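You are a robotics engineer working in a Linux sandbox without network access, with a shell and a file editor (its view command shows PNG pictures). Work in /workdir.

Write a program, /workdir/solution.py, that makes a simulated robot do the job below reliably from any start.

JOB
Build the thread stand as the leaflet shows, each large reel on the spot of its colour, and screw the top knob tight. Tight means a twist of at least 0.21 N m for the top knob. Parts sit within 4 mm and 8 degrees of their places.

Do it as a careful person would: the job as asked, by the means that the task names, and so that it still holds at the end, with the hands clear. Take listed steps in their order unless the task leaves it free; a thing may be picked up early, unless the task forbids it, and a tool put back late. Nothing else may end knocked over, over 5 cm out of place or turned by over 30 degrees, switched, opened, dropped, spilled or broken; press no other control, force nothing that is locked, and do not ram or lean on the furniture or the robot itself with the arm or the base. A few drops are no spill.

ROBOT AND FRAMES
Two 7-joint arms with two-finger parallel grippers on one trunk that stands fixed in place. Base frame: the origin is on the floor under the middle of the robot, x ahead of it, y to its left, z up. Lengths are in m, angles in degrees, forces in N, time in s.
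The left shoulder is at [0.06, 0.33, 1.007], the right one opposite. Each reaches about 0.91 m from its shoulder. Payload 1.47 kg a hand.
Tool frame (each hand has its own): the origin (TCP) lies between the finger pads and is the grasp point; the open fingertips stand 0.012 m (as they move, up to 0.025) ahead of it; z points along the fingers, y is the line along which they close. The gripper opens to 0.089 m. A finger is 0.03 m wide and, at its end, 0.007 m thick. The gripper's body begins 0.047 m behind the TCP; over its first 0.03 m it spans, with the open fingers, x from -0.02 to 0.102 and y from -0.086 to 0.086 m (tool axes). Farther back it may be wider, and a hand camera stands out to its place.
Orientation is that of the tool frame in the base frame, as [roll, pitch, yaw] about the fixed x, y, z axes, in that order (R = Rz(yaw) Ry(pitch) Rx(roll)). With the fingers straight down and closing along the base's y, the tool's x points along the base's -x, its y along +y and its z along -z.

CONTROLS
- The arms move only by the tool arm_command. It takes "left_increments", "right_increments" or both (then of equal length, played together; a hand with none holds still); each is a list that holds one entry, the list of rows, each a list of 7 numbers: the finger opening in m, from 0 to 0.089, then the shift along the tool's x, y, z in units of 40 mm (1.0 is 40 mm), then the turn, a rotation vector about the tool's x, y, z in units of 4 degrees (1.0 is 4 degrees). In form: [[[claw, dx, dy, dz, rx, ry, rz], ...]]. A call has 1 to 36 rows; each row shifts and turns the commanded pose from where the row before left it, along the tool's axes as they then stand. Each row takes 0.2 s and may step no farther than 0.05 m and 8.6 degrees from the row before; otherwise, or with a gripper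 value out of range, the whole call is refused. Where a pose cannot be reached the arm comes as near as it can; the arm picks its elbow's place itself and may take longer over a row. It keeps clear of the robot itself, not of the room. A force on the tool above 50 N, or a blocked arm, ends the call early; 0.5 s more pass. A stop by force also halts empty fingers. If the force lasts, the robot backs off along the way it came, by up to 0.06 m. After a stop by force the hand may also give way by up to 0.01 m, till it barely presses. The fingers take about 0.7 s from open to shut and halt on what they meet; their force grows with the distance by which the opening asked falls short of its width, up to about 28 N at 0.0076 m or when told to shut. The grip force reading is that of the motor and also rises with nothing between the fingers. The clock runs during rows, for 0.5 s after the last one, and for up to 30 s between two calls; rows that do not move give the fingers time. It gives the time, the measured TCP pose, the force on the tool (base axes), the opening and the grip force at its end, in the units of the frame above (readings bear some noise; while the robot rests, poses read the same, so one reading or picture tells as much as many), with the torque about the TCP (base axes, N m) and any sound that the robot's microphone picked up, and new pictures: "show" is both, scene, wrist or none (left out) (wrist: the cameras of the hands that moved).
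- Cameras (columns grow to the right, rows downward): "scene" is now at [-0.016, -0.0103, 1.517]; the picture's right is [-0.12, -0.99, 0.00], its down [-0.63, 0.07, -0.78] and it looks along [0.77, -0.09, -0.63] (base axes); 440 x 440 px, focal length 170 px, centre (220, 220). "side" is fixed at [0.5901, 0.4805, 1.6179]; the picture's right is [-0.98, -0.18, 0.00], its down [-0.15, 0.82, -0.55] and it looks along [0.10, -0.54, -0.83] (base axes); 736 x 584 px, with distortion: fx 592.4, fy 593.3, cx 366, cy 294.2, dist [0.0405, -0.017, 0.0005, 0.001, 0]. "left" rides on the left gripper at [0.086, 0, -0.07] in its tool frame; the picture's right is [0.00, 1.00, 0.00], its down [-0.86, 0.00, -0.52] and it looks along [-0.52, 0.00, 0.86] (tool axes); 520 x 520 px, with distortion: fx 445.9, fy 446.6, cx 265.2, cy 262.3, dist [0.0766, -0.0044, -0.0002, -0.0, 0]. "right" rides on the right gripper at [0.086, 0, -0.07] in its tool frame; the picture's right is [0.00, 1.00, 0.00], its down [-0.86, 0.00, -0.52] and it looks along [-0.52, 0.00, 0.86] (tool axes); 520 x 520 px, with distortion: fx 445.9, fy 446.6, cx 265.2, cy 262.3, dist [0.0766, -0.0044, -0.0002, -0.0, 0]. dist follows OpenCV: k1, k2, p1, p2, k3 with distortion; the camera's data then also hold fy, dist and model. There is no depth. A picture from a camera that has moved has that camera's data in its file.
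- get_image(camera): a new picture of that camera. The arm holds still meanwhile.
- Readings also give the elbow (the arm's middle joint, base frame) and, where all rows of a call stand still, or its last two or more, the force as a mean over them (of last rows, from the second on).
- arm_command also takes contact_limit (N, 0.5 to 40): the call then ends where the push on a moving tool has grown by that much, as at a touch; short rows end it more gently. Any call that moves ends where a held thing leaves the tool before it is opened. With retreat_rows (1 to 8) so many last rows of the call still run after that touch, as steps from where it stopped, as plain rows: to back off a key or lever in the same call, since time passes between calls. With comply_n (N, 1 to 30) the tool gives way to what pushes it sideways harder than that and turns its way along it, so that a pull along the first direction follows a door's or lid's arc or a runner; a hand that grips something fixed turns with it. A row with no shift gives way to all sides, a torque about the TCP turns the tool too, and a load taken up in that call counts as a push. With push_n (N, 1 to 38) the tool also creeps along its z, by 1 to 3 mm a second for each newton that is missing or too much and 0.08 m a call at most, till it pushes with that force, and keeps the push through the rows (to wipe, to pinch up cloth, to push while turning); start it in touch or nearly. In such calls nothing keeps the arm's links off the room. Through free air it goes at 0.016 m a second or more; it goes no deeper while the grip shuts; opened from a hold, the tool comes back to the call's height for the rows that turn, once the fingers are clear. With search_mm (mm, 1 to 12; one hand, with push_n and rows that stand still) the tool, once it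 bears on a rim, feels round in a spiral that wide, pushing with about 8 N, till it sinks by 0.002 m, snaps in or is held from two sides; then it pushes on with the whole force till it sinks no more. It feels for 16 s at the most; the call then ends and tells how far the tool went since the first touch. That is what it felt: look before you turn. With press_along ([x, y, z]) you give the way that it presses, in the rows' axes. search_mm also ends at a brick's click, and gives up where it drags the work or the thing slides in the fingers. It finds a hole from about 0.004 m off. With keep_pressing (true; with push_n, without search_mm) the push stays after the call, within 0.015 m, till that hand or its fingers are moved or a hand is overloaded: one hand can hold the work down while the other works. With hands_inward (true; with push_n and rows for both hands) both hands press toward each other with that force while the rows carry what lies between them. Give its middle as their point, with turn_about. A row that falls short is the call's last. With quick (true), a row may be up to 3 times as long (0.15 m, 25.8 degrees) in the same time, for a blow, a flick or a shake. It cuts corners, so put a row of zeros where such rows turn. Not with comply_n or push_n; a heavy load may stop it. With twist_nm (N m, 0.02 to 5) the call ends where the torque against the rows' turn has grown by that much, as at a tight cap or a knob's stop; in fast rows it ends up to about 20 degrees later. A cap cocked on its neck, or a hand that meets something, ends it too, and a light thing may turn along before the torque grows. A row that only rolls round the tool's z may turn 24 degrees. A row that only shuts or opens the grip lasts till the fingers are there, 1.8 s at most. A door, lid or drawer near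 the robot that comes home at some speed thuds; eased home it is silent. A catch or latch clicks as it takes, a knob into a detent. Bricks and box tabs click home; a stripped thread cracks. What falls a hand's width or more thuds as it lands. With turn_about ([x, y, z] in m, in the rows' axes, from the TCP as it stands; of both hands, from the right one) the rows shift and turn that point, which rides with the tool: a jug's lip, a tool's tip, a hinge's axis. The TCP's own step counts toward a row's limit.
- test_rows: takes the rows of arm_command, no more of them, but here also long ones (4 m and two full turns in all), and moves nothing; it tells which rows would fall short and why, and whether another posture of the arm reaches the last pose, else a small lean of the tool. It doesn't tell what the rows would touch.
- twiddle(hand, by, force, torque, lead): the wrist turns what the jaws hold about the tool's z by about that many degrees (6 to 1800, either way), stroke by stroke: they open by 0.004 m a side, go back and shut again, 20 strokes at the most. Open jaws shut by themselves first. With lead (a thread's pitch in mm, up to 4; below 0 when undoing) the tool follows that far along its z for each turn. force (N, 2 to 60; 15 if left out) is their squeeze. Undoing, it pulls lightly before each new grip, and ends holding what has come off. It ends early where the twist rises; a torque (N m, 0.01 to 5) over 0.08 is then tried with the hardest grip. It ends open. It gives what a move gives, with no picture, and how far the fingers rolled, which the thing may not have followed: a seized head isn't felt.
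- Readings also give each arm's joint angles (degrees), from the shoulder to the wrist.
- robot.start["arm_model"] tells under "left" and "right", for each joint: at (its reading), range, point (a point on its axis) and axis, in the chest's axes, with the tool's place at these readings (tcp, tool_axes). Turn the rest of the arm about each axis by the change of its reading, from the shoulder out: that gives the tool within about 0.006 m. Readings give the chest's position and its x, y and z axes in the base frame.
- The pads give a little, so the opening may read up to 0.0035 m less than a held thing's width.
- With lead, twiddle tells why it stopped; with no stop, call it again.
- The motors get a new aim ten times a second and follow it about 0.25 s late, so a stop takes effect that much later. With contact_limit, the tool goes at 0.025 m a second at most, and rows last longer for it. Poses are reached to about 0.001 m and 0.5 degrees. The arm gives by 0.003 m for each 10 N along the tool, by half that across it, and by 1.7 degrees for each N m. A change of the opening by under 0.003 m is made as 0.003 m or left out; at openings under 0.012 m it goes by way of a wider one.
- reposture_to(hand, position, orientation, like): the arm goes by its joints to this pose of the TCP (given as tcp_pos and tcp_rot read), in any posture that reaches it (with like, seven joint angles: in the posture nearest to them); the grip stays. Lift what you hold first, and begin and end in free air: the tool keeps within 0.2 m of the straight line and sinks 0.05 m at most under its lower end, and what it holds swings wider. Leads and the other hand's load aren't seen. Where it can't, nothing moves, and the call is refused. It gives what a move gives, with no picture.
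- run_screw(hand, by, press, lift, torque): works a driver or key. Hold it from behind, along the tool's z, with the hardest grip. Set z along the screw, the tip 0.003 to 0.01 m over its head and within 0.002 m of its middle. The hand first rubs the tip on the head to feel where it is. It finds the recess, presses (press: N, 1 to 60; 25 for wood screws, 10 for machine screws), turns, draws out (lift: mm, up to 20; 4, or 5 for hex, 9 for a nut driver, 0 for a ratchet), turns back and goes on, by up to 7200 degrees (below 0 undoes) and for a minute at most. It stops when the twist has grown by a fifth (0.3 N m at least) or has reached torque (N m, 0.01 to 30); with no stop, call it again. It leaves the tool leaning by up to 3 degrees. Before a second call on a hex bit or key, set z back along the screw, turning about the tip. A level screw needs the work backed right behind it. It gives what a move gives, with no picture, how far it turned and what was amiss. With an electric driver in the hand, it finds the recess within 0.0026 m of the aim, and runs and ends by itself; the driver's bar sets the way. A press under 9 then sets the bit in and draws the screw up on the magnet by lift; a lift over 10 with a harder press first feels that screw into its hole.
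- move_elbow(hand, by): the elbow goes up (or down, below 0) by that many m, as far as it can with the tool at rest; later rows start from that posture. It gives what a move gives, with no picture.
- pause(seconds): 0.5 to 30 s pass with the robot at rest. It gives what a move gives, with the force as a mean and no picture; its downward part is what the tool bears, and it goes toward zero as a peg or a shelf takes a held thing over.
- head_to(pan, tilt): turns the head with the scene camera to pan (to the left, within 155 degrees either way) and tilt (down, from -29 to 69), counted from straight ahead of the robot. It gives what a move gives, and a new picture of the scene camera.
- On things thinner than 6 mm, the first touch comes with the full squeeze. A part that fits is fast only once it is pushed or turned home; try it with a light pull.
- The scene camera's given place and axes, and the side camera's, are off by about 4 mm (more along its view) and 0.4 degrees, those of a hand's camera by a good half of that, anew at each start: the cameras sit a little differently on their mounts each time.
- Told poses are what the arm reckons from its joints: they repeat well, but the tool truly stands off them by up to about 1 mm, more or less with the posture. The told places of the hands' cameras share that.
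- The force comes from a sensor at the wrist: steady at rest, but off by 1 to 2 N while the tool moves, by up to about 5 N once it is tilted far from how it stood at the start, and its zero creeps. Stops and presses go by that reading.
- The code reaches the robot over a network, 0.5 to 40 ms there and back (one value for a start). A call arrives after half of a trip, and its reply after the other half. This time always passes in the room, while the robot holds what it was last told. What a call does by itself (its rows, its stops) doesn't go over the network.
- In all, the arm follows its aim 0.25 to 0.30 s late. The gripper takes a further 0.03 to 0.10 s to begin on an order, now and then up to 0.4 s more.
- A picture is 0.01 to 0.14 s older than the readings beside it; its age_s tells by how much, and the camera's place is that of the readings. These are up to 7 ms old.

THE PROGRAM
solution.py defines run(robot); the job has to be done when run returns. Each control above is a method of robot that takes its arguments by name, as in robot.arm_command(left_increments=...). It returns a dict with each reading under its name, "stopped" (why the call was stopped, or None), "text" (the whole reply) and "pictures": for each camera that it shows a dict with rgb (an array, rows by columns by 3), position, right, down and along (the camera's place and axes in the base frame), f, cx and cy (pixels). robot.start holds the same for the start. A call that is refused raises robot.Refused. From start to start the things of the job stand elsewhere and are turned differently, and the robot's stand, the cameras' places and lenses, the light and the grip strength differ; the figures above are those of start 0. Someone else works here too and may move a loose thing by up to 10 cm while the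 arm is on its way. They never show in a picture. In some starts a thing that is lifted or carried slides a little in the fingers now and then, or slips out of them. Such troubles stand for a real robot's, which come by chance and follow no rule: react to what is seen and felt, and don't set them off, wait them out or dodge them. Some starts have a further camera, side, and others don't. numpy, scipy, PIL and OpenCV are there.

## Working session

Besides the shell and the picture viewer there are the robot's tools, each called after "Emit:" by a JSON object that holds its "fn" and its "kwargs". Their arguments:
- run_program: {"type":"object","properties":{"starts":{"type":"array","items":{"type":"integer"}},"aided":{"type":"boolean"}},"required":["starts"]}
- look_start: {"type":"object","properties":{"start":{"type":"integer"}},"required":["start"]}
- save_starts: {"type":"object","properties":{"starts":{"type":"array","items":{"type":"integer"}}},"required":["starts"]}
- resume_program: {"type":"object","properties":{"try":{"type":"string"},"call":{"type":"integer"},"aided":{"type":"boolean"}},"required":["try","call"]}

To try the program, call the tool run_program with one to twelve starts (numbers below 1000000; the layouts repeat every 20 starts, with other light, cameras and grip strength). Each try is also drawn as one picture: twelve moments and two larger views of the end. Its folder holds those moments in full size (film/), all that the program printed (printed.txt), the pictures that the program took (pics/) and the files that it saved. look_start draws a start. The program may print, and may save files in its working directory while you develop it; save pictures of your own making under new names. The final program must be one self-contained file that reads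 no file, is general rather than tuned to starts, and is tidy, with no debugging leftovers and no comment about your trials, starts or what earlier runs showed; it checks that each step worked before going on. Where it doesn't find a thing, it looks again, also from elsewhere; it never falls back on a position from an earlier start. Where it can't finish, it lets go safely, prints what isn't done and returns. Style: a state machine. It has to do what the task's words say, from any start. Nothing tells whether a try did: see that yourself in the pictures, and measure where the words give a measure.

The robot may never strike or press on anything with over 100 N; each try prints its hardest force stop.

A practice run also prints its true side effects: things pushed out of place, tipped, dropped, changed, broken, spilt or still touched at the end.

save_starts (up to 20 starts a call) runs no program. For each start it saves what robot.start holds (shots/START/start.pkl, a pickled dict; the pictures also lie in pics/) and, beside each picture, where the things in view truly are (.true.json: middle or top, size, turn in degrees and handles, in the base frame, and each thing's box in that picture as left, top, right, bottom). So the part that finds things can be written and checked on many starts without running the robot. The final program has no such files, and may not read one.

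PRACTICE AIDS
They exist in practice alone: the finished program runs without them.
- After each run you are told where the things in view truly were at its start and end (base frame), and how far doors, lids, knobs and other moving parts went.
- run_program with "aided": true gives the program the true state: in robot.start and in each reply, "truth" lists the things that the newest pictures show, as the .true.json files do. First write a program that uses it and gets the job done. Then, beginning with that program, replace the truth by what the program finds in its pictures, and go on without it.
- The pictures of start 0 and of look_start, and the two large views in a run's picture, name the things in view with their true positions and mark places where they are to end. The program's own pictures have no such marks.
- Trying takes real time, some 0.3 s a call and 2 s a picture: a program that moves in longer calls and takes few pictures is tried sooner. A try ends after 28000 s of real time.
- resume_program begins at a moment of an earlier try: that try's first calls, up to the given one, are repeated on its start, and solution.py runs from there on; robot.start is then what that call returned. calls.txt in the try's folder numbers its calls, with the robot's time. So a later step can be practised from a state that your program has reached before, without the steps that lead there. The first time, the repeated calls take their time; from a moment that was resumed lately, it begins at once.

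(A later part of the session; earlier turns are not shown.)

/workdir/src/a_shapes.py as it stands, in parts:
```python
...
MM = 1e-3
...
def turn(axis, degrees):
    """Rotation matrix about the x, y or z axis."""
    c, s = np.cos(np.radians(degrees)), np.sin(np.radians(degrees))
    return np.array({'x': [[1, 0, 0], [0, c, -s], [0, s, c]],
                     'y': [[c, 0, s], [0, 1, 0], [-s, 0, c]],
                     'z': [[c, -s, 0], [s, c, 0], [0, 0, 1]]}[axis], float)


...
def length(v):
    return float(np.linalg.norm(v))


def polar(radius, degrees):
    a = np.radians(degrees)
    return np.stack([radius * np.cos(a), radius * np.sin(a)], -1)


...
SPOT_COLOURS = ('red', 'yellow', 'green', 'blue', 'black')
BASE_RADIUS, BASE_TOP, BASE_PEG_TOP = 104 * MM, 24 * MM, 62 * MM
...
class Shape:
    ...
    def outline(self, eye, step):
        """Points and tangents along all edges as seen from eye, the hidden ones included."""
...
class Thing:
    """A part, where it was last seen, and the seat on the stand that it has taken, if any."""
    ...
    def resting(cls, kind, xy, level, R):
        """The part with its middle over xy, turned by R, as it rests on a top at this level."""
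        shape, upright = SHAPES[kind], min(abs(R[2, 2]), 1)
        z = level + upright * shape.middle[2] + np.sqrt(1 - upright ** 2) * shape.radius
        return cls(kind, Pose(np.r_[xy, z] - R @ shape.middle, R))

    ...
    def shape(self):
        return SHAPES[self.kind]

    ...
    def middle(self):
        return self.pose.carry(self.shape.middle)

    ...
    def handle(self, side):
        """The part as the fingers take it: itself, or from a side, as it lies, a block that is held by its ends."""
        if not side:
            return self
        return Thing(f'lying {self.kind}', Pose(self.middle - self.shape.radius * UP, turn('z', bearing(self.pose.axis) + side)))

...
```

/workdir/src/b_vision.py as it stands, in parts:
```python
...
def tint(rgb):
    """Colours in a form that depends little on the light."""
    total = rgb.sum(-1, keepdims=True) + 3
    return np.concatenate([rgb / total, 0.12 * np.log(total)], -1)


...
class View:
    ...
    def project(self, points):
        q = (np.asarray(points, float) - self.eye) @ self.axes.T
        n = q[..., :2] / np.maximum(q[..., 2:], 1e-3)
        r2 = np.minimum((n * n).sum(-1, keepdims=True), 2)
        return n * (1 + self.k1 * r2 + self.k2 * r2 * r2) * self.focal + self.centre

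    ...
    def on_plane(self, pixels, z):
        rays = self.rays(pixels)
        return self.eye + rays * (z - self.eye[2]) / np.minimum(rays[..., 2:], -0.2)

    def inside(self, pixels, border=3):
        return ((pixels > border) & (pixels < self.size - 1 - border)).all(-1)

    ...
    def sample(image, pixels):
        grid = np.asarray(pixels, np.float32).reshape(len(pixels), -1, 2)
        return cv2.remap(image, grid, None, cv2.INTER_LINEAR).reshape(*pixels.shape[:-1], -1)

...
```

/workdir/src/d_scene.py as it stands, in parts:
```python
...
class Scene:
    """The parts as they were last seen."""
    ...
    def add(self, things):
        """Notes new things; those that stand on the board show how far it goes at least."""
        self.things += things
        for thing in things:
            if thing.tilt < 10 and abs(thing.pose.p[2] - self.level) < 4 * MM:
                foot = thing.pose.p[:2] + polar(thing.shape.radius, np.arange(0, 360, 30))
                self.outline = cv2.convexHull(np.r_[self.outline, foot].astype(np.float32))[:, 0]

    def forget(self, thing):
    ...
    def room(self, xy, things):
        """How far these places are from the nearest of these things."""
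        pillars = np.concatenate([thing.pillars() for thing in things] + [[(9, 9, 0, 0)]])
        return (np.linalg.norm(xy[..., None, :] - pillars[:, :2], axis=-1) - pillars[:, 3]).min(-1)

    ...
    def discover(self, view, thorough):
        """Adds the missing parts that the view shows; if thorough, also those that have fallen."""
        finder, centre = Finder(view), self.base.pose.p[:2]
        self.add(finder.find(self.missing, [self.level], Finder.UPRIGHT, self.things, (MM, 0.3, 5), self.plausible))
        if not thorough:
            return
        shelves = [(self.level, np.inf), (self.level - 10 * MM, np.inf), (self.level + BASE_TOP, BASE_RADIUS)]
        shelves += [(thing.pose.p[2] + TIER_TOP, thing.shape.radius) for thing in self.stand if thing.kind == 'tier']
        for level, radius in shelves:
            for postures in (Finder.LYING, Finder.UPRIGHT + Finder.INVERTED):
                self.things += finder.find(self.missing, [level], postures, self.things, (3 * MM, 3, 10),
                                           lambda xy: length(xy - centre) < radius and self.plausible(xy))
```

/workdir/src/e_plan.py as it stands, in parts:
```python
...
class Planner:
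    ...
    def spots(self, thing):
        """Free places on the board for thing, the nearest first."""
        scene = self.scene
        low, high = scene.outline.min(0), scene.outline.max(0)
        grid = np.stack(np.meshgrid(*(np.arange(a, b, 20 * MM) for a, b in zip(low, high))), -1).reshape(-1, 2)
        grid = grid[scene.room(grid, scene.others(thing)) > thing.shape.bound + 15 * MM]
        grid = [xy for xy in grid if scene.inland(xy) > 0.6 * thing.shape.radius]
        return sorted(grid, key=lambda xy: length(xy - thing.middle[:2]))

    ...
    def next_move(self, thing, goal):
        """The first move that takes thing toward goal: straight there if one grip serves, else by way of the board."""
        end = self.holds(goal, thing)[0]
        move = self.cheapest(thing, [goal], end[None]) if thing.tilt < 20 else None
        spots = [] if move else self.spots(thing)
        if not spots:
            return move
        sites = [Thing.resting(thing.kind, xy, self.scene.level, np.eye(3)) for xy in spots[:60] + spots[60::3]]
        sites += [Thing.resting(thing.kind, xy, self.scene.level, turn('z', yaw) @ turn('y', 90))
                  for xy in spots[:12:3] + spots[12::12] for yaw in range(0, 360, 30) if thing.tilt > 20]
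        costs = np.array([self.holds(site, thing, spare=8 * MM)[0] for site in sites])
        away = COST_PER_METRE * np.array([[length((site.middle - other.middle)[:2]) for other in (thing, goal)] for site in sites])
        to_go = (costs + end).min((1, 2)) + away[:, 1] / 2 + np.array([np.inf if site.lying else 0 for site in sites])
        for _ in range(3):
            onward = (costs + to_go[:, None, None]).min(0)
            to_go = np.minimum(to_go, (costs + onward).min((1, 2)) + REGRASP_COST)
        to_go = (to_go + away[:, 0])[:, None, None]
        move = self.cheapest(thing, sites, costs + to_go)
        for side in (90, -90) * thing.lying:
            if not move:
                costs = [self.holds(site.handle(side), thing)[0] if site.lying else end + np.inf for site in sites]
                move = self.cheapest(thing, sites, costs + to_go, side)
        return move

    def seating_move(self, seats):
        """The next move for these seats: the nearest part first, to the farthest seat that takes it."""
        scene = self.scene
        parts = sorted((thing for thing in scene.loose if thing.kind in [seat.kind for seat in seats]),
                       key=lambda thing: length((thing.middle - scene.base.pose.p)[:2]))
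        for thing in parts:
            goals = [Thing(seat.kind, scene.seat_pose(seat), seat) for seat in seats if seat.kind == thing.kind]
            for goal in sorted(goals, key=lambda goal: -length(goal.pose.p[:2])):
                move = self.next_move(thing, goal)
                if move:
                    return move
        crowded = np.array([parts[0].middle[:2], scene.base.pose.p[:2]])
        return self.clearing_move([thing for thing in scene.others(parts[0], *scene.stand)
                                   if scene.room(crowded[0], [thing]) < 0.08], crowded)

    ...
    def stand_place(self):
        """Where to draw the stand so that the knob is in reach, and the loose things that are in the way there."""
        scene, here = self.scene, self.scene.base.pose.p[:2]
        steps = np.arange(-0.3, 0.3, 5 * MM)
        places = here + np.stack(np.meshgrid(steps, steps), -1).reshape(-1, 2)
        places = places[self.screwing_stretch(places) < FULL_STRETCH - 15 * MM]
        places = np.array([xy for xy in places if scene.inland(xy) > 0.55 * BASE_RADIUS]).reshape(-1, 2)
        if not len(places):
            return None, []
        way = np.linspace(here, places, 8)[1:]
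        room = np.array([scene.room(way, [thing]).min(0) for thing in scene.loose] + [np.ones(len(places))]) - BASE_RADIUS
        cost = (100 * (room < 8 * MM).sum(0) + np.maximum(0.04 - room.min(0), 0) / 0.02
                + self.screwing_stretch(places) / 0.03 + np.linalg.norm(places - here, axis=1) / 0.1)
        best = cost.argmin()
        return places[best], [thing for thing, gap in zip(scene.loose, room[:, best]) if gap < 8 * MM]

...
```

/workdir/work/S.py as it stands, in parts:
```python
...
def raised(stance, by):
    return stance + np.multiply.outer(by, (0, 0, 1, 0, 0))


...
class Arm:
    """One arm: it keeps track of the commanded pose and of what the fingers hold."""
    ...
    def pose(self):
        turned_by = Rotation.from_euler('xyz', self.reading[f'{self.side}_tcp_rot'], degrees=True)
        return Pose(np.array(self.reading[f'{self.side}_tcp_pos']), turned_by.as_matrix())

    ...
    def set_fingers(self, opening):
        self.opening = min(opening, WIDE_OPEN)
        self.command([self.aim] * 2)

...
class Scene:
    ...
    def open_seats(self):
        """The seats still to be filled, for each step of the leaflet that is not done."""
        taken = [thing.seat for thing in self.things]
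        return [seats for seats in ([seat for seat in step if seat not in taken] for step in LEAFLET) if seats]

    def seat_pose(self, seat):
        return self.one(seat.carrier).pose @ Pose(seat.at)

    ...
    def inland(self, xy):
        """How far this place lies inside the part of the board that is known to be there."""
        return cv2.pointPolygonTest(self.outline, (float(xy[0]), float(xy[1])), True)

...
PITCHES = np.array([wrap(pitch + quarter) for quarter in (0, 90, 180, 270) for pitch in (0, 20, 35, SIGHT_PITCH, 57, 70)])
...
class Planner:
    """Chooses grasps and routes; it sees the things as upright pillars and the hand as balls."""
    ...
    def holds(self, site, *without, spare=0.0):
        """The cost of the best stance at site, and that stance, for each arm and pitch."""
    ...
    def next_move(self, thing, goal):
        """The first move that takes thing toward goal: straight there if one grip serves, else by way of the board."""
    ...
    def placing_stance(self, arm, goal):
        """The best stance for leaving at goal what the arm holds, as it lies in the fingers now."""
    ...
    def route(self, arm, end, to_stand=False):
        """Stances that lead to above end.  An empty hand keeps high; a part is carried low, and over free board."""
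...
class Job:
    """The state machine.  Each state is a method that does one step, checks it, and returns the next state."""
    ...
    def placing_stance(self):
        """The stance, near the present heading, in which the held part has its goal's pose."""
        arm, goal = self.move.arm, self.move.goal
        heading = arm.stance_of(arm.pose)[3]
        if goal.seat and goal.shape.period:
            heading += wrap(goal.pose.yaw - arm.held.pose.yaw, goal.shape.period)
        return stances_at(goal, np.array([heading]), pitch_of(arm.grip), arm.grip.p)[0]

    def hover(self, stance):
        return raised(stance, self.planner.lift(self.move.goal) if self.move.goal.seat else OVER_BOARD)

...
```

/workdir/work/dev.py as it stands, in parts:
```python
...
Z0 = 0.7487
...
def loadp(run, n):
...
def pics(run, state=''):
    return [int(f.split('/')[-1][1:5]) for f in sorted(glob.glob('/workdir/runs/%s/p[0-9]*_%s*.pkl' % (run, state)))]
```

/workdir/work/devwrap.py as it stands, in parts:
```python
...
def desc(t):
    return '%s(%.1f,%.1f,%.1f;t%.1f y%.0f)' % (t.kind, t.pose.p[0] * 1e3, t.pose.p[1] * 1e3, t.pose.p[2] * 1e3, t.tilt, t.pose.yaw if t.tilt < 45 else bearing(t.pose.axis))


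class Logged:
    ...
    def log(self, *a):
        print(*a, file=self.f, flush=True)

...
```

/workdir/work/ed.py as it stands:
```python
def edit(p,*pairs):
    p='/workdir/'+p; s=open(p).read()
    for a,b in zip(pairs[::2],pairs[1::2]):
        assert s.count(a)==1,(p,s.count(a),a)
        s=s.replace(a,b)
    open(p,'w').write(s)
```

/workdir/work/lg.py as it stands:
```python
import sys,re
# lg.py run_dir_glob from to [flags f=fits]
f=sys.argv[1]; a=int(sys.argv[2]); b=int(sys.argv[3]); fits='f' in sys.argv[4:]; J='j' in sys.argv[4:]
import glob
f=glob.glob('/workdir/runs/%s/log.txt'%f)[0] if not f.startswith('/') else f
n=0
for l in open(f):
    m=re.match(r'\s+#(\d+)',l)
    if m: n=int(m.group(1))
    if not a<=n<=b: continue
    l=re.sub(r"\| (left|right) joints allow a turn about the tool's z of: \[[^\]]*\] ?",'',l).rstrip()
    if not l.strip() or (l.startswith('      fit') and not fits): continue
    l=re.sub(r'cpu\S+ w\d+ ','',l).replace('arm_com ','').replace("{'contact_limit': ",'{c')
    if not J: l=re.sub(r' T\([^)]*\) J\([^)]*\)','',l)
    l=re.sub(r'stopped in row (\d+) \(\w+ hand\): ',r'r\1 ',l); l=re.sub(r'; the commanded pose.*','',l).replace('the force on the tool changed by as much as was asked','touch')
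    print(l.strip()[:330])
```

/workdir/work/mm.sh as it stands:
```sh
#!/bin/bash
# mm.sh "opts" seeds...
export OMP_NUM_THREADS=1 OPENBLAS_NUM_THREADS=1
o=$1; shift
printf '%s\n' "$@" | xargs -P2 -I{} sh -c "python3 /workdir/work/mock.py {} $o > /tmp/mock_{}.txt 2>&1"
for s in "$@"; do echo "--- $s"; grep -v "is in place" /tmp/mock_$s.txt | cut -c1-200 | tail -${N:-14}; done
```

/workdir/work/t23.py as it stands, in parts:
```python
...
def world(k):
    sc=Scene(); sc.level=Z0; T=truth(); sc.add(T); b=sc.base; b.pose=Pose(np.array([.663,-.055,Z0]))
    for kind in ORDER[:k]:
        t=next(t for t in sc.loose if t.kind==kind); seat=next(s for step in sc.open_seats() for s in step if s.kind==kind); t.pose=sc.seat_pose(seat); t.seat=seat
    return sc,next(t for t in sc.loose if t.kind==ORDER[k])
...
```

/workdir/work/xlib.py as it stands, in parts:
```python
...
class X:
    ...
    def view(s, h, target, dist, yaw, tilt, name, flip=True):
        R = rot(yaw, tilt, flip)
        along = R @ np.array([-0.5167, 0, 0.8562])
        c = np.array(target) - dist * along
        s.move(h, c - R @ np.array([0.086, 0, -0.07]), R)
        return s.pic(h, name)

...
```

```bash
cd /workdir && grep -l "slipped" runs/00[89]*/log.txt; for f in $(grep -l "slipped" runs/00[89]*/log.txt); do grep -B6 -A26 "SETBACK.*slipped" $f | grep -v "fit base\|joints allow" | sed 's/ T([^)]*) J([^)]*)//; s/cpu[^ ]* w[0-9]* //' | cut -c1-190; done
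```

```text
runs/008_start13/log.txt
runs/009_start24/log.txt
   #218 t365 arm_com l n2  -> p(616.6,281.1,781.3) r(-179.8,-57.0,-0.1) gap28.1 F(0.3,0.9,1.3) 
== carry t365 left knob(624.9,281.1,749.7;t0.0 y-0) pitch57 ->  knob(630.5,-191.5,748.8;t0.0 y0)
   #220 t367 arm_com l n36  -> p(617.0,219.2,841.6) r(-179.8,-57.0,-0.1) gap0.0 F(-0.3,0.4,1.1) STOP stopped in row 7 (left hand): the held thing left the tool; the commanded pose is now the
   SETBACK the knob slipped out of the left hand
== recover t367 left knob(625.3,219.2,810.0;t0.0 y-0) pitch57 ->  knob(630.5,-191.5,748.8;t0.0 y0)
   #221 t368 arm_com l n2  -> p(617.0,219.0,841.5) r(-179.8,-57.0,-0.1) gap12.0 F(-0.3,0.4,1.2) 
   #222 t369 arm_com l n2  -> p(616.8,219.9,862.1) r(-179.8,-57.0,-0.1) gap12.0 F(0.3,0.6,1.8) 
   #223 t370 arm_com r n2  -> p(450.7,-450.7,1099.5) r(180.0,-30.9,-0.1) gap78.0 F(0.2,0.3,-0.3) 
== choose t370 
== survey t370 
   #225 t372 arm_com l n9  -> p(588.7,229.1,974.5) r(-180.0,-31.1,-15.0) gap88.9 F(0.3,0.2,0.8) 
   #226 pic left cpu0.0
== examine t372 
== choose t372 
== approach t372 left knob(625.8,257.0,749.1;t0.1 y-0) pitch35 ->  knob(610.5,-191.5,748.8;t0.0 y0)
   #228 t377 arm_com l n13  -> p(624.2,262.8,827.8) r(179.9,-34.7,-75.1) gap39.3 F(0.7,0.5,0.4) 
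   #229 pic left cpu0.0
      fit knob(625.8,257.0,749.1;t0.1 y-0) -> (625.5,256.2,750.0;t0.0 y-0) s1.00 n110 v1.00
== grasp t377 left knob(625.5,256.2,750.0;t0.0 y-0) pitch35 ->  knob(610.5,-191.5,748.8;t0.0 y0)
   #230 t380 arm_com l n9 {'contact_limit': 4} -> p(624.1,262.3,782.6) r(179.9,-34.7,-75.1) gap39.3 F(0.4,0.4,0.2) 
   #231 t381 arm_com l n2  -> p(624.5,263.3,782.5) r(179.9,-34.7,-75.0) gap28.1 F(0.1,0.3,0.3) 
== carry t381 left knob(626.3,256.4,750.0;t0.0 y-0) pitch35 ->  knob(610.5,-191.5,748.8;t0.0 y0)
   #233 t388 arm_com l n35  -> p(604.9,-187.5,793.0) r(-179.8,-34.6,-30.1) gap28.1 F(0.3,0.8,0.2) 
   #130 t188 arm_com l n2  -> p(702.3,278.9,802.0) r(179.9,-35.1,0.4) gap36.0 F(0.6,0.1,0.6) 
== carry t188 left blue(708.7,278.9,748.0;t0.1 y-0) pitch35 -> blue reel blue(728.2,-15.8,772.3;t0.0 y-1)
   #132 t192 arm_com l n31  -> p(716.0,109.1,813.5) r(-179.9,-35.1,-35.0) gap0.0 F(0.7,0.1,0.4) STOP stopped in row 14 (left hand): the held thing left the tool; the commanded pose is now th
   SETBACK the blue slipped out of the left hand
== recover t192 left blue(721.3,105.6,759.5;t0.3 y-35) pitch35 -> blue reel blue(728.2,-15.8,772.3;t0.0 y-1)
   #133 t193 arm_com l n2  -> p(716.0,108.7,813.9) r(-179.8,-35.1,-35.1) gap12.0 F(0.8,-0.1,0.3) 
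   #134 t194 arm_com l n2  -> p(715.9,109.1,833.5) r(-179.8,-35.1,-35.1) gap12.0 F(0.6,0.1,0.1) 
== choose t194 
== survey t194 
   #136 t196 arm_com l n9  -> p(716.1,108.8,1028.6) r(-179.8,-35.1,-35.1) gap12.0 F(0.5,0.0,0.1) 
   #137 t198 repostu l n0  -> p(684.9,115.4,1029.1) r(-180.0,-31.0,-15.0) gap12.0 F(0.9,0.0,0.5) 
   #138 t199 arm_com l n2  -> p(684.9,115.3,1028.7) r(-180.0,-31.0,-15.0) gap88.8 F(0.7,0.1,0.4) 
   #139 t200 arm_com l n3  -> p(684.9,115.2,1028.7) r(-180.0,-31.0,-15.0) gap88.8 F(0.9,0.0,0.1) 
   #141 t201 arm_com l n3  -> p(684.9,115.3,972.7) r(-180.0,-31.0,-15.0) gap88.8 F(0.6,0.4,0.3) 
   #142 pic left cpu0.0
== examine t201 
   #144 t205 arm_com l n4  -> p(684.8,115.2,1027.9) r(-180.0,-31.0,-15.0) gap88.8 F(0.8,-0.1,0.3) 
   #145 t209 repostu l n0  -> p(689.4,183.1,1028.3) r(179.8,-59.9,-48.0) gap88.8 F(0.7,0.0,0.3) 
   #146 t210 arm_com l n3  -> p(690.9,182.4,1028.1) r(-179.7,-60.1,-48.0) gap88.8 F(0.4,-0.1,0.1) 
   #148 t212 arm_com l n8  -> p(690.7,182.8,827.6) r(-179.8,-60.2,-47.9) gap88.8 F(0.7,0.3,0.6) 
   #149 pic left cpu0.0
```

```bash
cd /workdir && cat > work/t24.py <<'EOF'
import sys; sys.argv=[0,'0']; exec(open('/workdir/work/t23.py').read().split("if __name__")[0])
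for k,x,y,lev,yaw in [(0,.689,.009,.024,142),(0,.660,-.003,.024,-93),(3,.644,-.037,.024,48),(3,.627,-.023,.024,132),(9,.633,-.173,0,-13)]:
    sc,t=world(k); t.pose=Thing.resting(t.kind,(x,y),Z0+lev,turn('z',yaw)@turn('y',90)).pose; P=Planner(sc,[Arm(R,'left'),Arm(R,'right')])
    for play in (12,6):
        import S; S.PLAY=play*MM
        for side in (0,90,-90):
            c,g=P.holds(t.handle(side),t); print(desc(t),play,side,[(a,PITCHES[p],g[a,p][3:].round().tolist()) for a,p in zip(*np.nonzero(np.isfinite(c)))])
EOF
python3 work/t24.py | grep -v "\[\]$" | cut -c1-250
```

```text
green(689,9,42.0;t90 y142) 12 0 [(np.int64(0), np.float64(90.0), [142.0, 0.0]), (np.int64(0), np.float64(-90.0), [-38.0, 0.0])]
green(689,9,42.0;t90 y142) 6 0 [(np.int64(0), np.float64(90.0), [142.0, 0.0]), (np.int64(0), np.float64(-90.0), [-38.0, 0.0])]
green(660,-3,42.0;t90 y-93) 6 90 [(np.int64(0), np.float64(57.0), [-3.0, 57.0]), (np.int64(1), np.float64(57.0), [-3.0, 57.0])]
```

```bash
cd /workdir && cat > work/t24.py <<'EOF'
import sys; sys.argv=[0,'0']; exec(open('/workdir/work/t23.py').read().split("if __name__")[0])
for k,x,y,lev,yaw in [(0,.689,.009,.024,142)]:
    sc,t=world(k); t.pose=Thing.resting(t.kind,(x,y),Z0+lev,turn('z',yaw)@turn('y',90)).pose; P=Planner(sc,[Arm(R,'left'),Arm(R,'right')])
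    seat=next(s for step in sc.open_seats() for s in step if s.kind==t.kind)
    m=P.next_move(t,Thing(t.kind,sc.seat_pose(seat),seat)); print(m and (m.pitch,desc(m.goal)))
    spots=P.spots(t); print(len(spots),np.round(spots[:12:3]+spots[12::12],2).tolist())
    for xy in spots[:12:3]+spots[12::12]:
        print(np.round(xy,2),[int(np.isfinite(P.holds(Thing.resting(t.kind,xy,Z0,turn('z',yaw)@turn('y',90)),t,spare=.008)[0][0,PITCHES==-90]).sum()) for yaw in range(0,360,30)])
EOF
python3 work/t24.py | cut -c1-250
```

```text
None
60 [[0.75, 0.07], [0.79, 0.05], [0.79, 0.07], [0.81, -0.01], [0.79, 0.09], [0.79, 0.13], [0.83, -0.09], [0.83, -0.13]]
[0.75 0.07] [0, 0, 0, 0, 0, 0, 0, 0, 0, 0, 0, 0]
[0.79 0.05] [0, 0, 0, 0, 0, 0, 0, 0, 0, 0, 0, 0]
[0.79 0.07] [0, 0, 0, 0, 0, 0, 0, 0, 0, 0, 0, 0]
[ 0.81 -0.01] [0, 0, 0, 0, 0, 0, 0, 0, 0, 0, 0, 0]
[0.79 0.09] [0, 0, 0, 0, 0, 0, 0, 0, 0, 0, 0, 0]
[0.79 0.13] [0, 0, 0, 0, 0, 0, 0, 0, 0, 0, 0, 0]
[ 0.83 -0.09] [0, 0, 0, 0, 0, 0, 0, 0, 0, 0, 0, 0]
[ 0.83 -0.13] [0, 0, 0, 0, 0, 0, 0, 0, 0, 0, 0, 0]
```

```bash
cd /workdir && python3 - <<'EOF'
import sys; sys.path.insert(0,'work')
from ed import edit
edit('src/d_scene.py',
'''                foot = thing.pose.p[:2] + polar(thing.shape.radius, np.arange(0, 360, 30))
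                self.outline = cv2.convexHull(np.r_[self.outline, foot].astype(np.float32))[:, 0]
''','''                self.widen_board(thing.pose.p[:2] + polar(thing.shape.radius, np.arange(0, 360, 30)))

    def widen_board(self, places):
        self.outline = cv2.convexHull(np.r_[self.outline, places].astype(np.float32))[:, 0]

    def trace_board(self, view):
        """Adds to the known part of the board what joins it in the view and has its colour."""
        steps = np.arange(-0.3, 0.3, 4 * MM)
        places = view.on_plane(view.centre, self.level) + np.stack(np.meshgrid(steps, steps, 0), -1)[:, :, 0]
        pixels = view.project(places)
        known = view.inside(pixels) & (np.apply_along_axis(self.inland, 2, places) > 0)
        if known.sum() > 2000:
            colours = tint(view.sample(view.image, pixels))
            alike = view.inside(pixels) & (np.linalg.norm(colours - np.median(colours[known], axis=0), axis=2) < 0.03)
            patches = cv2.connectedComponents(cv2.erode(alike.astype(np.uint8), np.ones((3, 3))))[1]
            self.widen_board(places[np.isin(patches, patches[known & (patches > 0)])][:, :2])
''',
'''        if not thorough:
            return
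''','''        self.trace_board(view)
        if not thorough:
            return
''')
edit('src/e_plan.py',
'''> thing.shape.bound + 15 * MM]''','''> thing.shape.bound + 8 * MM]''',
'''> 0.6 * thing.shape.radius]''','''> thing.shape.radius]''',
'''spots[:60] + spots[60::3]]''','''spots[:60] + spots[60::4]]''',
'''spots[:12:3] + spots[12::12]''','''spots[:12:3] + spots[12::len(spots) // 16 + 1]''',
'''            for goal in sorted(goals, key=lambda goal: -length(goal.pose.p[:2])):
                move = self.next_move(thing, goal)
''','''            for goal in sorted(goals, key=lambda goal: -length(goal.pose.p[:2])):
                fallen = [other for other in scene.loose if other is not thing and other.middle[2] > goal.pose.p[2]]
                move = scene.room(goal.pose.p[:2], fallen) > goal.shape.radius and self.next_move(thing, goal)
''')
EOF
cat > work/t25.py <<'EOF'
import sys; sys.path.insert(0,'/workdir/work')
from dev import *
for run in sys.argv[1:]:
    sc=Scene(); sc.level=Z0; ns=pics(run,'survey')[:4]; w=time.time()
    for n in ns:
        v=loadp(run,n); later=[m for m in pics(run) if m>n][0]; sc.things=[]; sc.add(loadp(run,later).things); sc.trace_board(v)
    print(run,ns,np.round(sc.outline.min(0),3),np.round(sc.outline.max(0),3),'area %.3f'%cv2.contourArea(sc.outline),'%.1fs'%(time.time()-w))
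EOF
python3 work/t25.py 009_start{16..27} 008_start{9..15}
```

```text
009_start16 [8, 10, 13] [ 0.57  -0.477] [0.91 0.38] area 0.285 0.2s
009_start17 [8, 10, 13] [ 0.572 -0.477] [0.909 0.377] area 0.283 0.2s
009_start18 [8, 11, 14] [ 0.569 -0.478] [0.914 0.383] area 0.289 0.2s
009_start19 [8, 11, 14, 321] [ 0.559 -0.48 ] [0.91  0.384] area 0.296 0.3s
009_start20 [8, 10, 13, 16] [ 0.572 -0.473] [0.91  0.377] area 0.281 0.3s
009_start21 [8, 11, 14, 221] [ 0.557 -0.48 ] [0.915 0.385] area 0.298 0.3s
009_start22 [8, 10, 13, 200] [ 0.559 -0.484] [0.911 0.38 ] area 0.296 0.3s
009_start23 [8, 11, 14] [ 0.569 -0.475] [0.91  0.378] area 0.289 0.2s
009_start24 [8, 11, 14, 142] [ 0.561 -0.483] [0.91  0.378] area 0.288 0.3s
009_start25 [8, 10, 13] [ 0.572 -0.479] [0.913 0.379] area 0.289 0.2s
009_start26 [8, 10, 13, 247] [ 0.553 -0.477] [0.908 0.378] area 0.289 0.3s
009_start27 [8, 11, 14] [ 0.572 -0.481] [0.911 0.378] area 0.285 0.2s
008_start9 [11, 14, 19, 24] [ 0.57  -0.476] [0.911 0.379] area 0.285 0.3s
008_start10 [11, 14, 19, 24] [ 0.572 -0.486] [0.912 0.381] area 0.293 0.2s
008_start11 [12, 17, 22, 159] [ 0.556 -0.48 ] [0.909 0.378] area 0.294 0.2s
008_start12 [12, 15, 20, 25] [ 0.57  -0.477] [0.907 0.38 ] area 0.279 0.3s
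008_start13 [11, 16, 21, 26] [ 0.571 -0.477] [0.91  0.381] area 0.288 0.2sTraceback (most recent call last):
  File "/workdir/work/t25.py", line 7, in <module>
    print(run,ns,np.round(sc.outline.min(0),3),np.round(sc.outline.max(0),3),'area %.3f'%cv2.contourArea(sc.outline),'%.1fs'%(time.time()-w))
                          ~~~~~~~~~~~~~~^^^
    return umr_minimum(a, axis, None, out, keepdims, initial, where)
ValueError: zero-size array to reduction operation minimum which has no identity
```

```bash
cd /workdir && sed -i 's/sc.add(T); b=sc.base;/sc.add(T); sc.widen_board(np.array([(.571,-.477),(.571,.379),(.91,.379),(.91,-.477)])); b=sc.base;/' work/t23.py && export OMP_NUM_THREADS=1; (python3 work/t23.py 1 50 > /tmp/a1.txt & python3 work/t23.py 2 50 > /tmp/a2.txt; wait); cat /tmp/a1.txt /tmp/a2.txt; work/mm.sh "" 1 2; grep -h "^== draw\|^== approach.* knob(" /tmp/mock/[12]/log.txt
```

```text
0 green(660,-3,42.0;t90 y-93) lev24  near base -52 5.4s
3 black(644,-37,42.0;t90 y48) lev24  near base -78 5.6s
0.96
9 small(633,-173,14.0;t90 y-13) lev0  near base 18 6.8s
5 column(763,-376,15.0;t90 y27) lev0  near cushion 52 5.7s
3 black(627,-23,42.0;t90 y132) lev24  near base -56 5.5s
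0.94
--- 1
The top knob is tight.
The stand is built; its knob takes 0.33 N m.
END t457 calls 328
RESULT seed 1 OK wall 51
--- 2
The top knob is tight.
The stand is built; its knob takes 0.33 N m.
END t458 calls 324
RESULT seed 2 OK wall 48
== draw t36 right base(801.9,-49.9,749.1;t0.0 y0) pitch47 ->  base(627.0,-40.0,749.1;t0.0 y0)
== approach t375 right knob(626.2,281.6,748.2;t0.1 y-0) pitch47 ->  knob(708.2,-182.9,748.0;t0.0 y0)
== approach t399 right knob(707.9,-183.1,749.0;t0.1 y-30) pitch0 -> top knob knob(626.3,-38.6,921.2;t0.0 y0)
== draw t36 right base(802.4,-50.4,749.0;t0.0 y-0) pitch47 ->  base(627.4,-40.4,749.0;t0.0 y0)
== approach t369 left knob(626.7,281.3,748.7;t0.1 y0) pitch35 ->  knob(647.9,-203.8,748.4;t0.0 y0)
== approach t398 right knob(648.9,-204.3,748.5;t0.1 y-30) pitch0 -> top knob knob(627.0,-39.2,921.3;t0.0 y0)
```

```bash
cd /workdir && python3 - <<'EOF'
import sys; sys.path.insert(0,'work')
from ed import edit
edit('src/e_plan.py',
'''        places = np.array([xy for xy in places if scene.inland(xy) > 0.55 * BASE_RADIUS]).reshape(-1, 2)
        if not len(places):
            return None, []
''','''        overhang = np.array([max(BASE_RADIUS - 10 * MM - scene.inland(xy), 0) for xy in places])
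        places, overhang = places[overhang < BASE_RADIUS / 3], overhang[overhang < BASE_RADIUS / 3]
        if not len(places):
            return None, []
''',
'''np.maximum(0.04 - room.min(0), 0) / 0.02
''','''np.maximum(0.04 - room.min(0), 0) / 0.02 + overhang / 0.01
''')
EOF
work/mm.sh "" 1 2; grep -h "^== draw\|^== approach.* knob(" /tmp/mock/[12]/log.txt;  N=8 work/mm.sh "shuffle=1 slip=0.2 slide=0.1 mover=0.02" 3 6 7 8 9 10 11 12; grep -c "^== shift" /tmp/mock/{3,6,7,8,9,10,11,12}/log.txt
```

```text
--- 1
The top knob is tight.
The stand is built; its knob takes 0.33 N m.
END t450 calls 320
RESULT seed 1 OK wall 48
--- 2
The top knob is tight.
The stand is built; its knob takes 0.33 N m.
END t447 calls 314
RESULT seed 2 OK wall 48
== draw t36 right base(801.9,-49.9,749.1;t0.0 y0) pitch47 ->  base(662.0,-65.0,749.1;t0.0 y0)
== approach t365 left knob(626.5,281.4,747.8;t0.1 y-0) pitch20 ->  knob(588.2,77.1,747.6;t0.0 y0)
== approach t388 right knob(588.3,77.0,748.2;t0.0 y-30) pitch0 -> top knob knob(662.2,-66.5,920.6;t0.0 y-0)
== draw t36 right base(802.4,-50.4,749.0;t0.0 y-0) pitch47 ->  base(662.4,-65.4,749.0;t0.0 y0)
== approach t362 right knob(626.8,281.0,748.6;t0.1 y0) pitch57 ->  knob(607.9,-223.8,748.3;t0.0 y0)
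== approach t390 right knob(607.8,-224.3,749.9;t0.2 y-30) pitch0 -> top knob knob(662.3,-64.9,921.3;t0.0 y-0)
Still running in the background as job /tmp/bash_jobs.1000/a218ae68997a (pid 5186).
```

```bash
cd /workdir && cat > work/x_drop.py <<'EOF'


# dev only: drop parts on purpose, to exercise the recovery
_carry = Job.carry


def carry(self):
    if not hasattr(self, 'rng'):
        self.rng = np.random.default_rng(int(abs(self.robot.start['left_tcp_pos'][0]) * 1e4) + int(abs(self.robot.start['right_tcp_pos'][1]) * 1e7))
        kinds = [self.rng.choice(SPOT_COLOURS), self.rng.choice(['small', 'column', 'small']), self.rng.choice(['tier', 'cushion', 'knob', 'cushion', 'knob'])]
        self.to_drop = [str(k) for k in kinds]
    move, arm = self.move, self.move.arm
    stance = self.planner.placing_stance(arm, move.goal)
    if move.thing.kind in self.to_drop and move.goal.seat and stance is not None:
        self.to_drop.remove(move.thing.kind)
        path = self.planner.route(arm, self.hover(stance), True)
        k = int(self.rng.uniform(0.3, 0.85) * len(path)) + 1
        arm.move(path[:k])
        low = move.thing.pose.p[2] - self.scene.level
        if low < 0.04:
            try:
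                arm.move([raised(arm.stance, 0.04 - low)])
                arm.move([arm.stance + (0, 0, 0, 0, -35)])
            except OutOfReach:
                pass
        self.robot.log('   DROP', desc(move.thing)); print('DROP', desc(move.thing))
        arm.set_fingers(arm.gap + 0.02)
        arm.held, held = None, arm.held
        arm.move([raised(arm.stance, 0.035)])
        arm.held = held
        arm.set_fingers(0)
    return _carry(self)


Job.carry = carry
EOF
sleep 200; cat /tmp/bash_jobs.1000/a218ae68997a/stdout | tail -n +17
```

```text
(no output)
```

```bash
cd /workdir && ps aux | grep mock.py | head; for s in 3 6 7 8 9 10 11 12; do echo "-- $s"; tail -n 4 /tmp/mock_$s.txt | cut -c1-200; done
```

```text
agent     5205  0.0  0.0   3660  2380 ?        S    16:57   0:00 xargs -P2 -I{} sh -c python3 /workdir/work/mock.py {} shuffle=1 slip=0.2 slide=0.1 mover=0.02 > /tmp/mock_{}.txt 2>&1
agent     5214  0.0  0.1   5260  4188 ?        S    16:59   0:00 sh -c python3 /workdir/work/mock.py 9 shuffle=1 slip=0.2 slide=0.1 mover=0.02 > /tmp/mock_9.txt 2>&1
agent     5359  0.0  0.0   4320  2652 ?        S    17:10   0:00 grep mock.py
-- 3
The top knob is tight.
The stand is built; its knob takes 0.33 N m.
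END t580 calls 432
RESULT seed 3 OK wall 66
-- 6
The top knob is tight.
The stand is built; its knob takes 0.33 N m.
END t559 calls 416
RESULT seed 6 OK wall 60
-- 7
Not found: red
Not done: red reel, column, upper tier, small reel 1, small reel 2, small reel 3, small reel 4, pincushion, top knob, tightening the knob
END t397 calls 272
RESULT seed 7 FAIL red(633.7,-40.9,766.7;t90.0 y-124) column(794.9,-372.1,748.7;t0.0 y-102) tier(716.6,-266.4,748.7;t0.0 y-164) cushion(670.8,-386.3,748.7;t0.0 y-12) knob(598.0,280.5,748.7;t0.0 y-91) 
-- 8
Setback: the right hand met something on its way
Not done: column, upper tier, small reel 1, small reel 2, small reel 3, small reel 4, pincushion, top knob, tightening the knob
END t399 calls 317
RESULT seed 8 FAIL column(821.8,-341.2,748.7;t0.0 y67) tier(744.2,-259.0,748.7;t0.0 y79) cushion(661.7,-385.3,748.7;t0.0 y89) knob(604.4,286.7,748.7;t0.0 y-81) small(579.7,-206.6,748.7;t0.0 y23) small
-- 9
-- 10
The top knob is tight.
The stand is built; its knob takes 0.33 N m.
END t474 calls 339
RESULT seed 10 OK wall 54
-- 11
Not found: column
Not done: column, upper tier, small reel 1, small reel 2, small reel 3, small reel 4, pincushion, top knob, tightening the knob
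END t644 calls 411
RESULT seed 11 FAIL column(676.5,-19.4,763.7;t90.0 y-134) tier(713.6,-251.6,748.7;t0.0 y-80) cushion(697.3,-394.5,748.7;t0.0 y-25) knob(617.0,264.7,748.7;t0.0 y-107) small(612.7,-168.4,748.7;t0.0 y-16
-- 12
The top knob is tight.
The stand is built; its knob takes 0.33 N m.
END t554 calls 412
RESULT seed 12 OK wall 77
```

```bash
cd /workdir && tail -n 12 /tmp/mock/9/log.txt | cut -c1-220; which py-spy; grep -n "^==\|SETBACK" /tmp/mock/9/log.txt | tail -n 12 | cut -c1-200; echo; grep -v "is in place" /tmp/mock_8.txt | cut -c1-160 | head -20; echo;  grep -v "is in place" /tmp/mock_7.txt | cut -c1-160 | head; echo;  grep -v "is in place" /tmp/mock_11.txt | cut -c1-160 | head -20
```

```text
   #631 t917 cpu0.0 w0 arm_com r n3  -> p(563.3,-117.8,1027.6) r(180.0,-31.0,30.0) gap88.8 F(0.0,0.0,0.0) T(0.00,0.00,0.00) J(20,-6,2,126,9,30,-14) 
   #633 t918 cpu0.0 w0 arm_com r n3  -> p(563.0,-117.1,973.4) r(180.0,-31.0,30.0) gap88.8 F(0.0,0.0,0.0) T(0.00,0.00,0.00) J(20,-2,2,131,11,21,-17) 
   #634 pic right cpu0.0
   #636 t919 cpu0.0 w0 arm_com r n4  -> p(563.3,-117.8,1027.8) r(180.0,-31.0,30.0) gap88.8 F(0.0,0.0,0.0) T(0.00,0.00,0.00) J(20,-6,2,126,9,30,-14) 
   #637 t922 cpu0.0 w0 repostu r n0  -> p(563.6,-140.0,1093.5) r(180.0,-31.0,15.0) gap88.8 F(0.0,0.0,0.0) T(0.00,0.00,0.00) J(23,-11,-2,120,-6,40,10) 
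   #638 pic right cpu0.0
   #639 t925 cpu4.8 w0 repostu r n0  -> p(717.4,-19.1,1093.5) r(180.0,-31.0,30.0) gap88.8 F(0.0,0.0,0.0) T(0.00,0.00,0.00) J(23,28,2,70,2,51,-6) 
   #640 pic right cpu0.0
   #641 t928 cpu4.9 w0 repostu r n0  -> p(662.4,-250.3,1093.5) r(180.0,-31.0,0.0) gap88.8 F(0.0,0.0,0.0) T(0.00,0.00,0.00) J(12,3,-3,105,-7,42,12) 
   #642 pic right cpu0.0
   #643 t931 cpu3.9 w0 repostu r n0  -> p(413.6,-260.0,1093.5) r(180.0,-31.0,15.0) gap88.8 F(0.0,0.0,0.0) T(0.00,0.00,0.00) J(10,-48,0,147,4,50,-7) 
   #644 pic right cpu0.0
538:== survey t732 
543:== examine t738 
551:== choose t748 
552:== survey t748 
590:== survey t811 
599:== examine t823 
605:== choose t829 
606:== survey t829 
644:== survey t892 
653:== examine t904 
659:== choose t910 
660:== survey t910 

MOCK t203 slip blue
MOCK t203 dropped blue(715.7,144.5,766.7;t90.0 y-131)
Setback: the blue slipped out of the right hand
MOCK t257 FASTJOINT left blue 33 [ 42.  39. -29. 107. -71.   1. 100.]
MOCK t284 slip blue
MOCK t284 dropped blue(740.4,77.5,748.7;t0.0 y-84)
Setback: the blue slipped out of the right hand
MOCK t285 COLLISION right blue None
MOCK t335 slip column
MOCK t335 dropped column(813.4,-353.7,763.7;t90.0 y-158)
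Setback: the column slipped out of the right hand
MOCK t380 fell short
Setback: the right hand met something on its way
Setback: the right arm cannot go that way
Setback: the right arm cannot go that way
Setback: the right arm cannot go that way
Setback: the right arm cannot go that way
Setback: the right arm cannot go that way
Setback: the right arm cannot go that way
Setback: the right hand met something on its way

MOCK t149 slip red
MOCK t149 dropped red(633.7,-40.9,766.7;t90.0 y-124)
Setback: the red slipped out of the right hand
MOCK t202 slip blue
MOCK t202 dropped blue(646.1,209.9,748.7;t0.0 y-7)
Setback: the blue slipped out of the left hand
Not found: red
Not done: red reel, column, upper tier, small reel 1, small reel 2, small reel 3, small reel 4, pincushion, top knob, tightening the knob
END t397 calls 272
RESULT seed 7 FAIL red(633.7,-40.9,766.7;t90.0 y-124) column(794.9,-372.1,748.7;t0.0 y-102) tier(716.6,-266.4,748.7;t0.0 y-164) cushion(670.8,-386.3,748.7;t0.0 

MOCK t116 slid red
MOCK t196 slid column
MOCK t197 slip column
MOCK t197 dropped column(876.5,-254.3,763.7;t90.0 y-138)
Setback: the column slipped out of the right hand
MOCK t295 search
MOCK t313 COLLISION right seat column
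MOCK t325 search
MOCK t344 COLLISION right seat column
Setback: the column does not go down to its place
MOCK t385 search
MOCK t412 COLLISION left seat column
MOCK t424 search
MOCK t451 COLLISION left seat column
Setback: the column does not go down to its place
MOCK t494 search
MOCK t512 slip column
MOCK t512 dropped column(676.5,-19.4,763.7;t90.0 y-134)
Setback: the column slipped out of the right hand
Not found: columnwhich: no py-spy in (/usr/local/sbin:/usr/local/bin:/usr/sbin:/usr/bin:/sbin:/bin)
```

```bash
cd /workdir && pkill -f mock.py; python3 work/lg.py /tmp/mock/8/log.txt 262 296 j | cut -c1-230 | sed 's/ F([^)]*) T([^)]*)//'; echo; grep -n "SETBACK" /tmp/mock/9/log.txt; sed -n '596,606p' /tmp/mock/9/log.txt | grep -v arm_com | cut -c1-200; grep -B3 -A3 "SETBACK" /tmp/mock/9/log.txt | grep "^== recover" | cut -c1-150
```

```text
#262 t336 r n2  -> p(738.2,-346.2,887.3) r(180.0,-47.0,4.5) gap12.0 J(-17,30,19,116,12,-12,-22)
#263 t337 r n2  -> p(738.5,-345.9,907.6) r(180.0,-47.0,4.5) gap12.0 J(-17,27,18,116,13,-9,-22)
== choose t337
== survey t337
#265 t339 r n7  -> p(738.2,-346.4,1028.6) r(180.0,-47.0,4.5) gap12.0 J(-13,15,12,111,12,8,-17)
#266 t342 repostu r n0  -> p(707.8,-345.8,1028.5) r(180.0,-31.0,0.0) gap12.0 J(-2,12,1,104,1,33,-2)
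#267 t343 r n2  -> p(707.8,-345.8,1028.5) r(180.0,-31.0,0.0) gap88.8 J(-2,12,1,104,1,33,-2)
#268 t344 r n3  -> p(708.0,-345.3,1027.8) r(180.0,-31.0,0.0) gap88.8 J(-2,13,1,104,1,33,-2)
#270 t345 r n3  -> p(708.7,-345.3,972.9) r(180.0,-31.0,0.0) gap88.8 J(-2,16,1,109,1,25,-3)
#271 pic right cpu0.0
#273 t346 r n4  -> p(708.4,-345.0,1027.7) r(180.0,-31.0,0.0) gap88.8 J(-2,13,1,104,1,33,-2)
#274 t349 repostu r n0  -> p(662.4,-249.6,1093.9) r(180.0,-31.0,0.0) gap88.8 J(12,3,-3,105,-6,42,12)
#275 pic right cpu0.0
#276 t352 repostu r n0  -> p(763.7,-439.9,1093.9) r(180.0,-31.0,-15.0) gap88.8 J(-6,25,-2,76,-3,49,8)
#277 pic right cpu0.0
== examine t352
#278 t355 repostu r n0  -> p(706.1,-398.6,1028.2) r(180.0,-60.0,22.5) gap88.8 J(-38,12,30,112,82,23,-103)
#279 t356 r n3  -> p(705.4,-399.4,1028.1) r(180.0,-60.0,22.5) gap88.8 J(-38,12,30,112,81,23,-103)
#281 t358 r n8  -> p(706.2,-399.9,828.9) r(180.0,-60.0,22.5) gap88.8 J(-36,35,28,109,115,22,-150)
#282 pic right cpu0.0
== choose t358
== approach t358 right column(814.0,-352.8,764.7;t90.0 y-158) pitch57 ->  column(826.8,-342.6,748.0;t0.0 y0)
#284 t361 r n9  -> p(706.1,-398.9,1027.8) r(180.0,-60.0,22.5) gap88.8 J(-39,12,31,112,81,23,-103)
#285 t364 repostu r n0  -> p(748.3,-379.3,1028.0) r(180.0,33.0,-157.7) gap88.8 J(2,23,-13,89,31,44,132)
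#286 t365 r n2  -> p(748.3,-379.3,1028.0) r(180.0,33.0,-157.7) gap42.0 J(2,23,-13,89,31,44,132)
#287 t366 r n3  -> p(748.1,-380.1,1028.1) r(180.0,33.0,-157.7) gap42.0 J(2,23,-13,89,31,44,132)
#289 t368 r n8  -> p(748.1,-380.1,826.7) r(180.0,33.0,-157.7) gap42.0 J(-3,38,-2,97,48,21,112)
#290 pic right cpu0.0
== grasp t368 right column(811.6,-354.1,761.4;t89.9 y-158) pitch57 ->  column(826.8,-342.6,748.0;t0.0 y0)
#291 t369 r n2  -> p(746.2,-381.2,823.3) r(-180.0,33.0,-157.7) gap42.0 J(-4,38,-2,98,48,21,111)
#292 t371 r n9 {c4} -> p(746.0,-381.3,778.6) r(-180.0,33.0,-157.7) gap42.0 J(-6,43,2,96,52,17,106)
#293 t372 r n2  -> p(746.0,-381.3,778.6) r(-180.0,33.0,-157.7) gap29.0 J(-6,43,2,96,52,17,106)
== carry t372 right column(811.7,-354.4,761.4;t89.9 y-158) pitch57 ->  column(826.8,-342.6,748.0;t0.0 y0)
#295 t380 r n34  -> p(814.6,-354.9,833.1) r(180.0,-57.0,45.0) gap29.0 J(-53,82,69,80,-29,24,-58)
#296 t381 r n36  -> p(815.2,-355.0,832.2) r(180.0,-56.9,67.5) gap29.0 J(-40,90,77,46,-24,62,-82) STOP fell short
SETBACK the right hand met something on its way
== recover t381 right column(821.7,-339.3,761.2;t0.0 y68) pitch57 ->  column(826.8,-342.6,748.0;t0.0 y0)
== carry t381 right column(821.7,-339.3,761.2;t0.0 y68) pitch57 ->  column(826.8,-342.6,748.0;t0.0 y0)

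144:   SETBACK the red slipped out of the left hand
   #565 t820 cpu0.0 w0 repostu l n0  -> p(450.1,449.9,1099.9) r(180.0,-31.0,0.0) gap88.8 F(0.0,0.0,0.0) T(0.00,0.00,0.00) J(-24,-36,1,138,16,50,-30) 
   #566 t823 cpu0.0 w0 repostu r n0  -> p(563.6,-139.6,1093.3) r(180.0,-31.0,15.0) gap88.8 F(0.0,0.0,0.0) T(0.00,0.00,0.00) J(23,-11,-2,120,-6,40,10) 
   #567 pic right cpu0.0
== examine t823 
   #568 t826 cpu4.2 w0 repostu r n0  -> p(538.9,-153.6,1027.6) r(180.0,-60.0,44.4) gap88.8 F(0.0,0.0,0.0) T(0.00,0.00,0.00) J(23,-16,-6,140,93,22,-109) 
   #572 pic right cpu0.0
      fit red(613.5,-80.7,787.6;t88.5 y-136) -> (608.3,-87.7,784.4;t86.8 y-134) s0.29 n89 v1.00
== choose t829 
== survey t829 
== recover t147 left red(597.2,-101.0,832.1;t0.1 y-30) pitch35 -> red reel red(597.0,-100.8,771.8;t0.0 y37)
```

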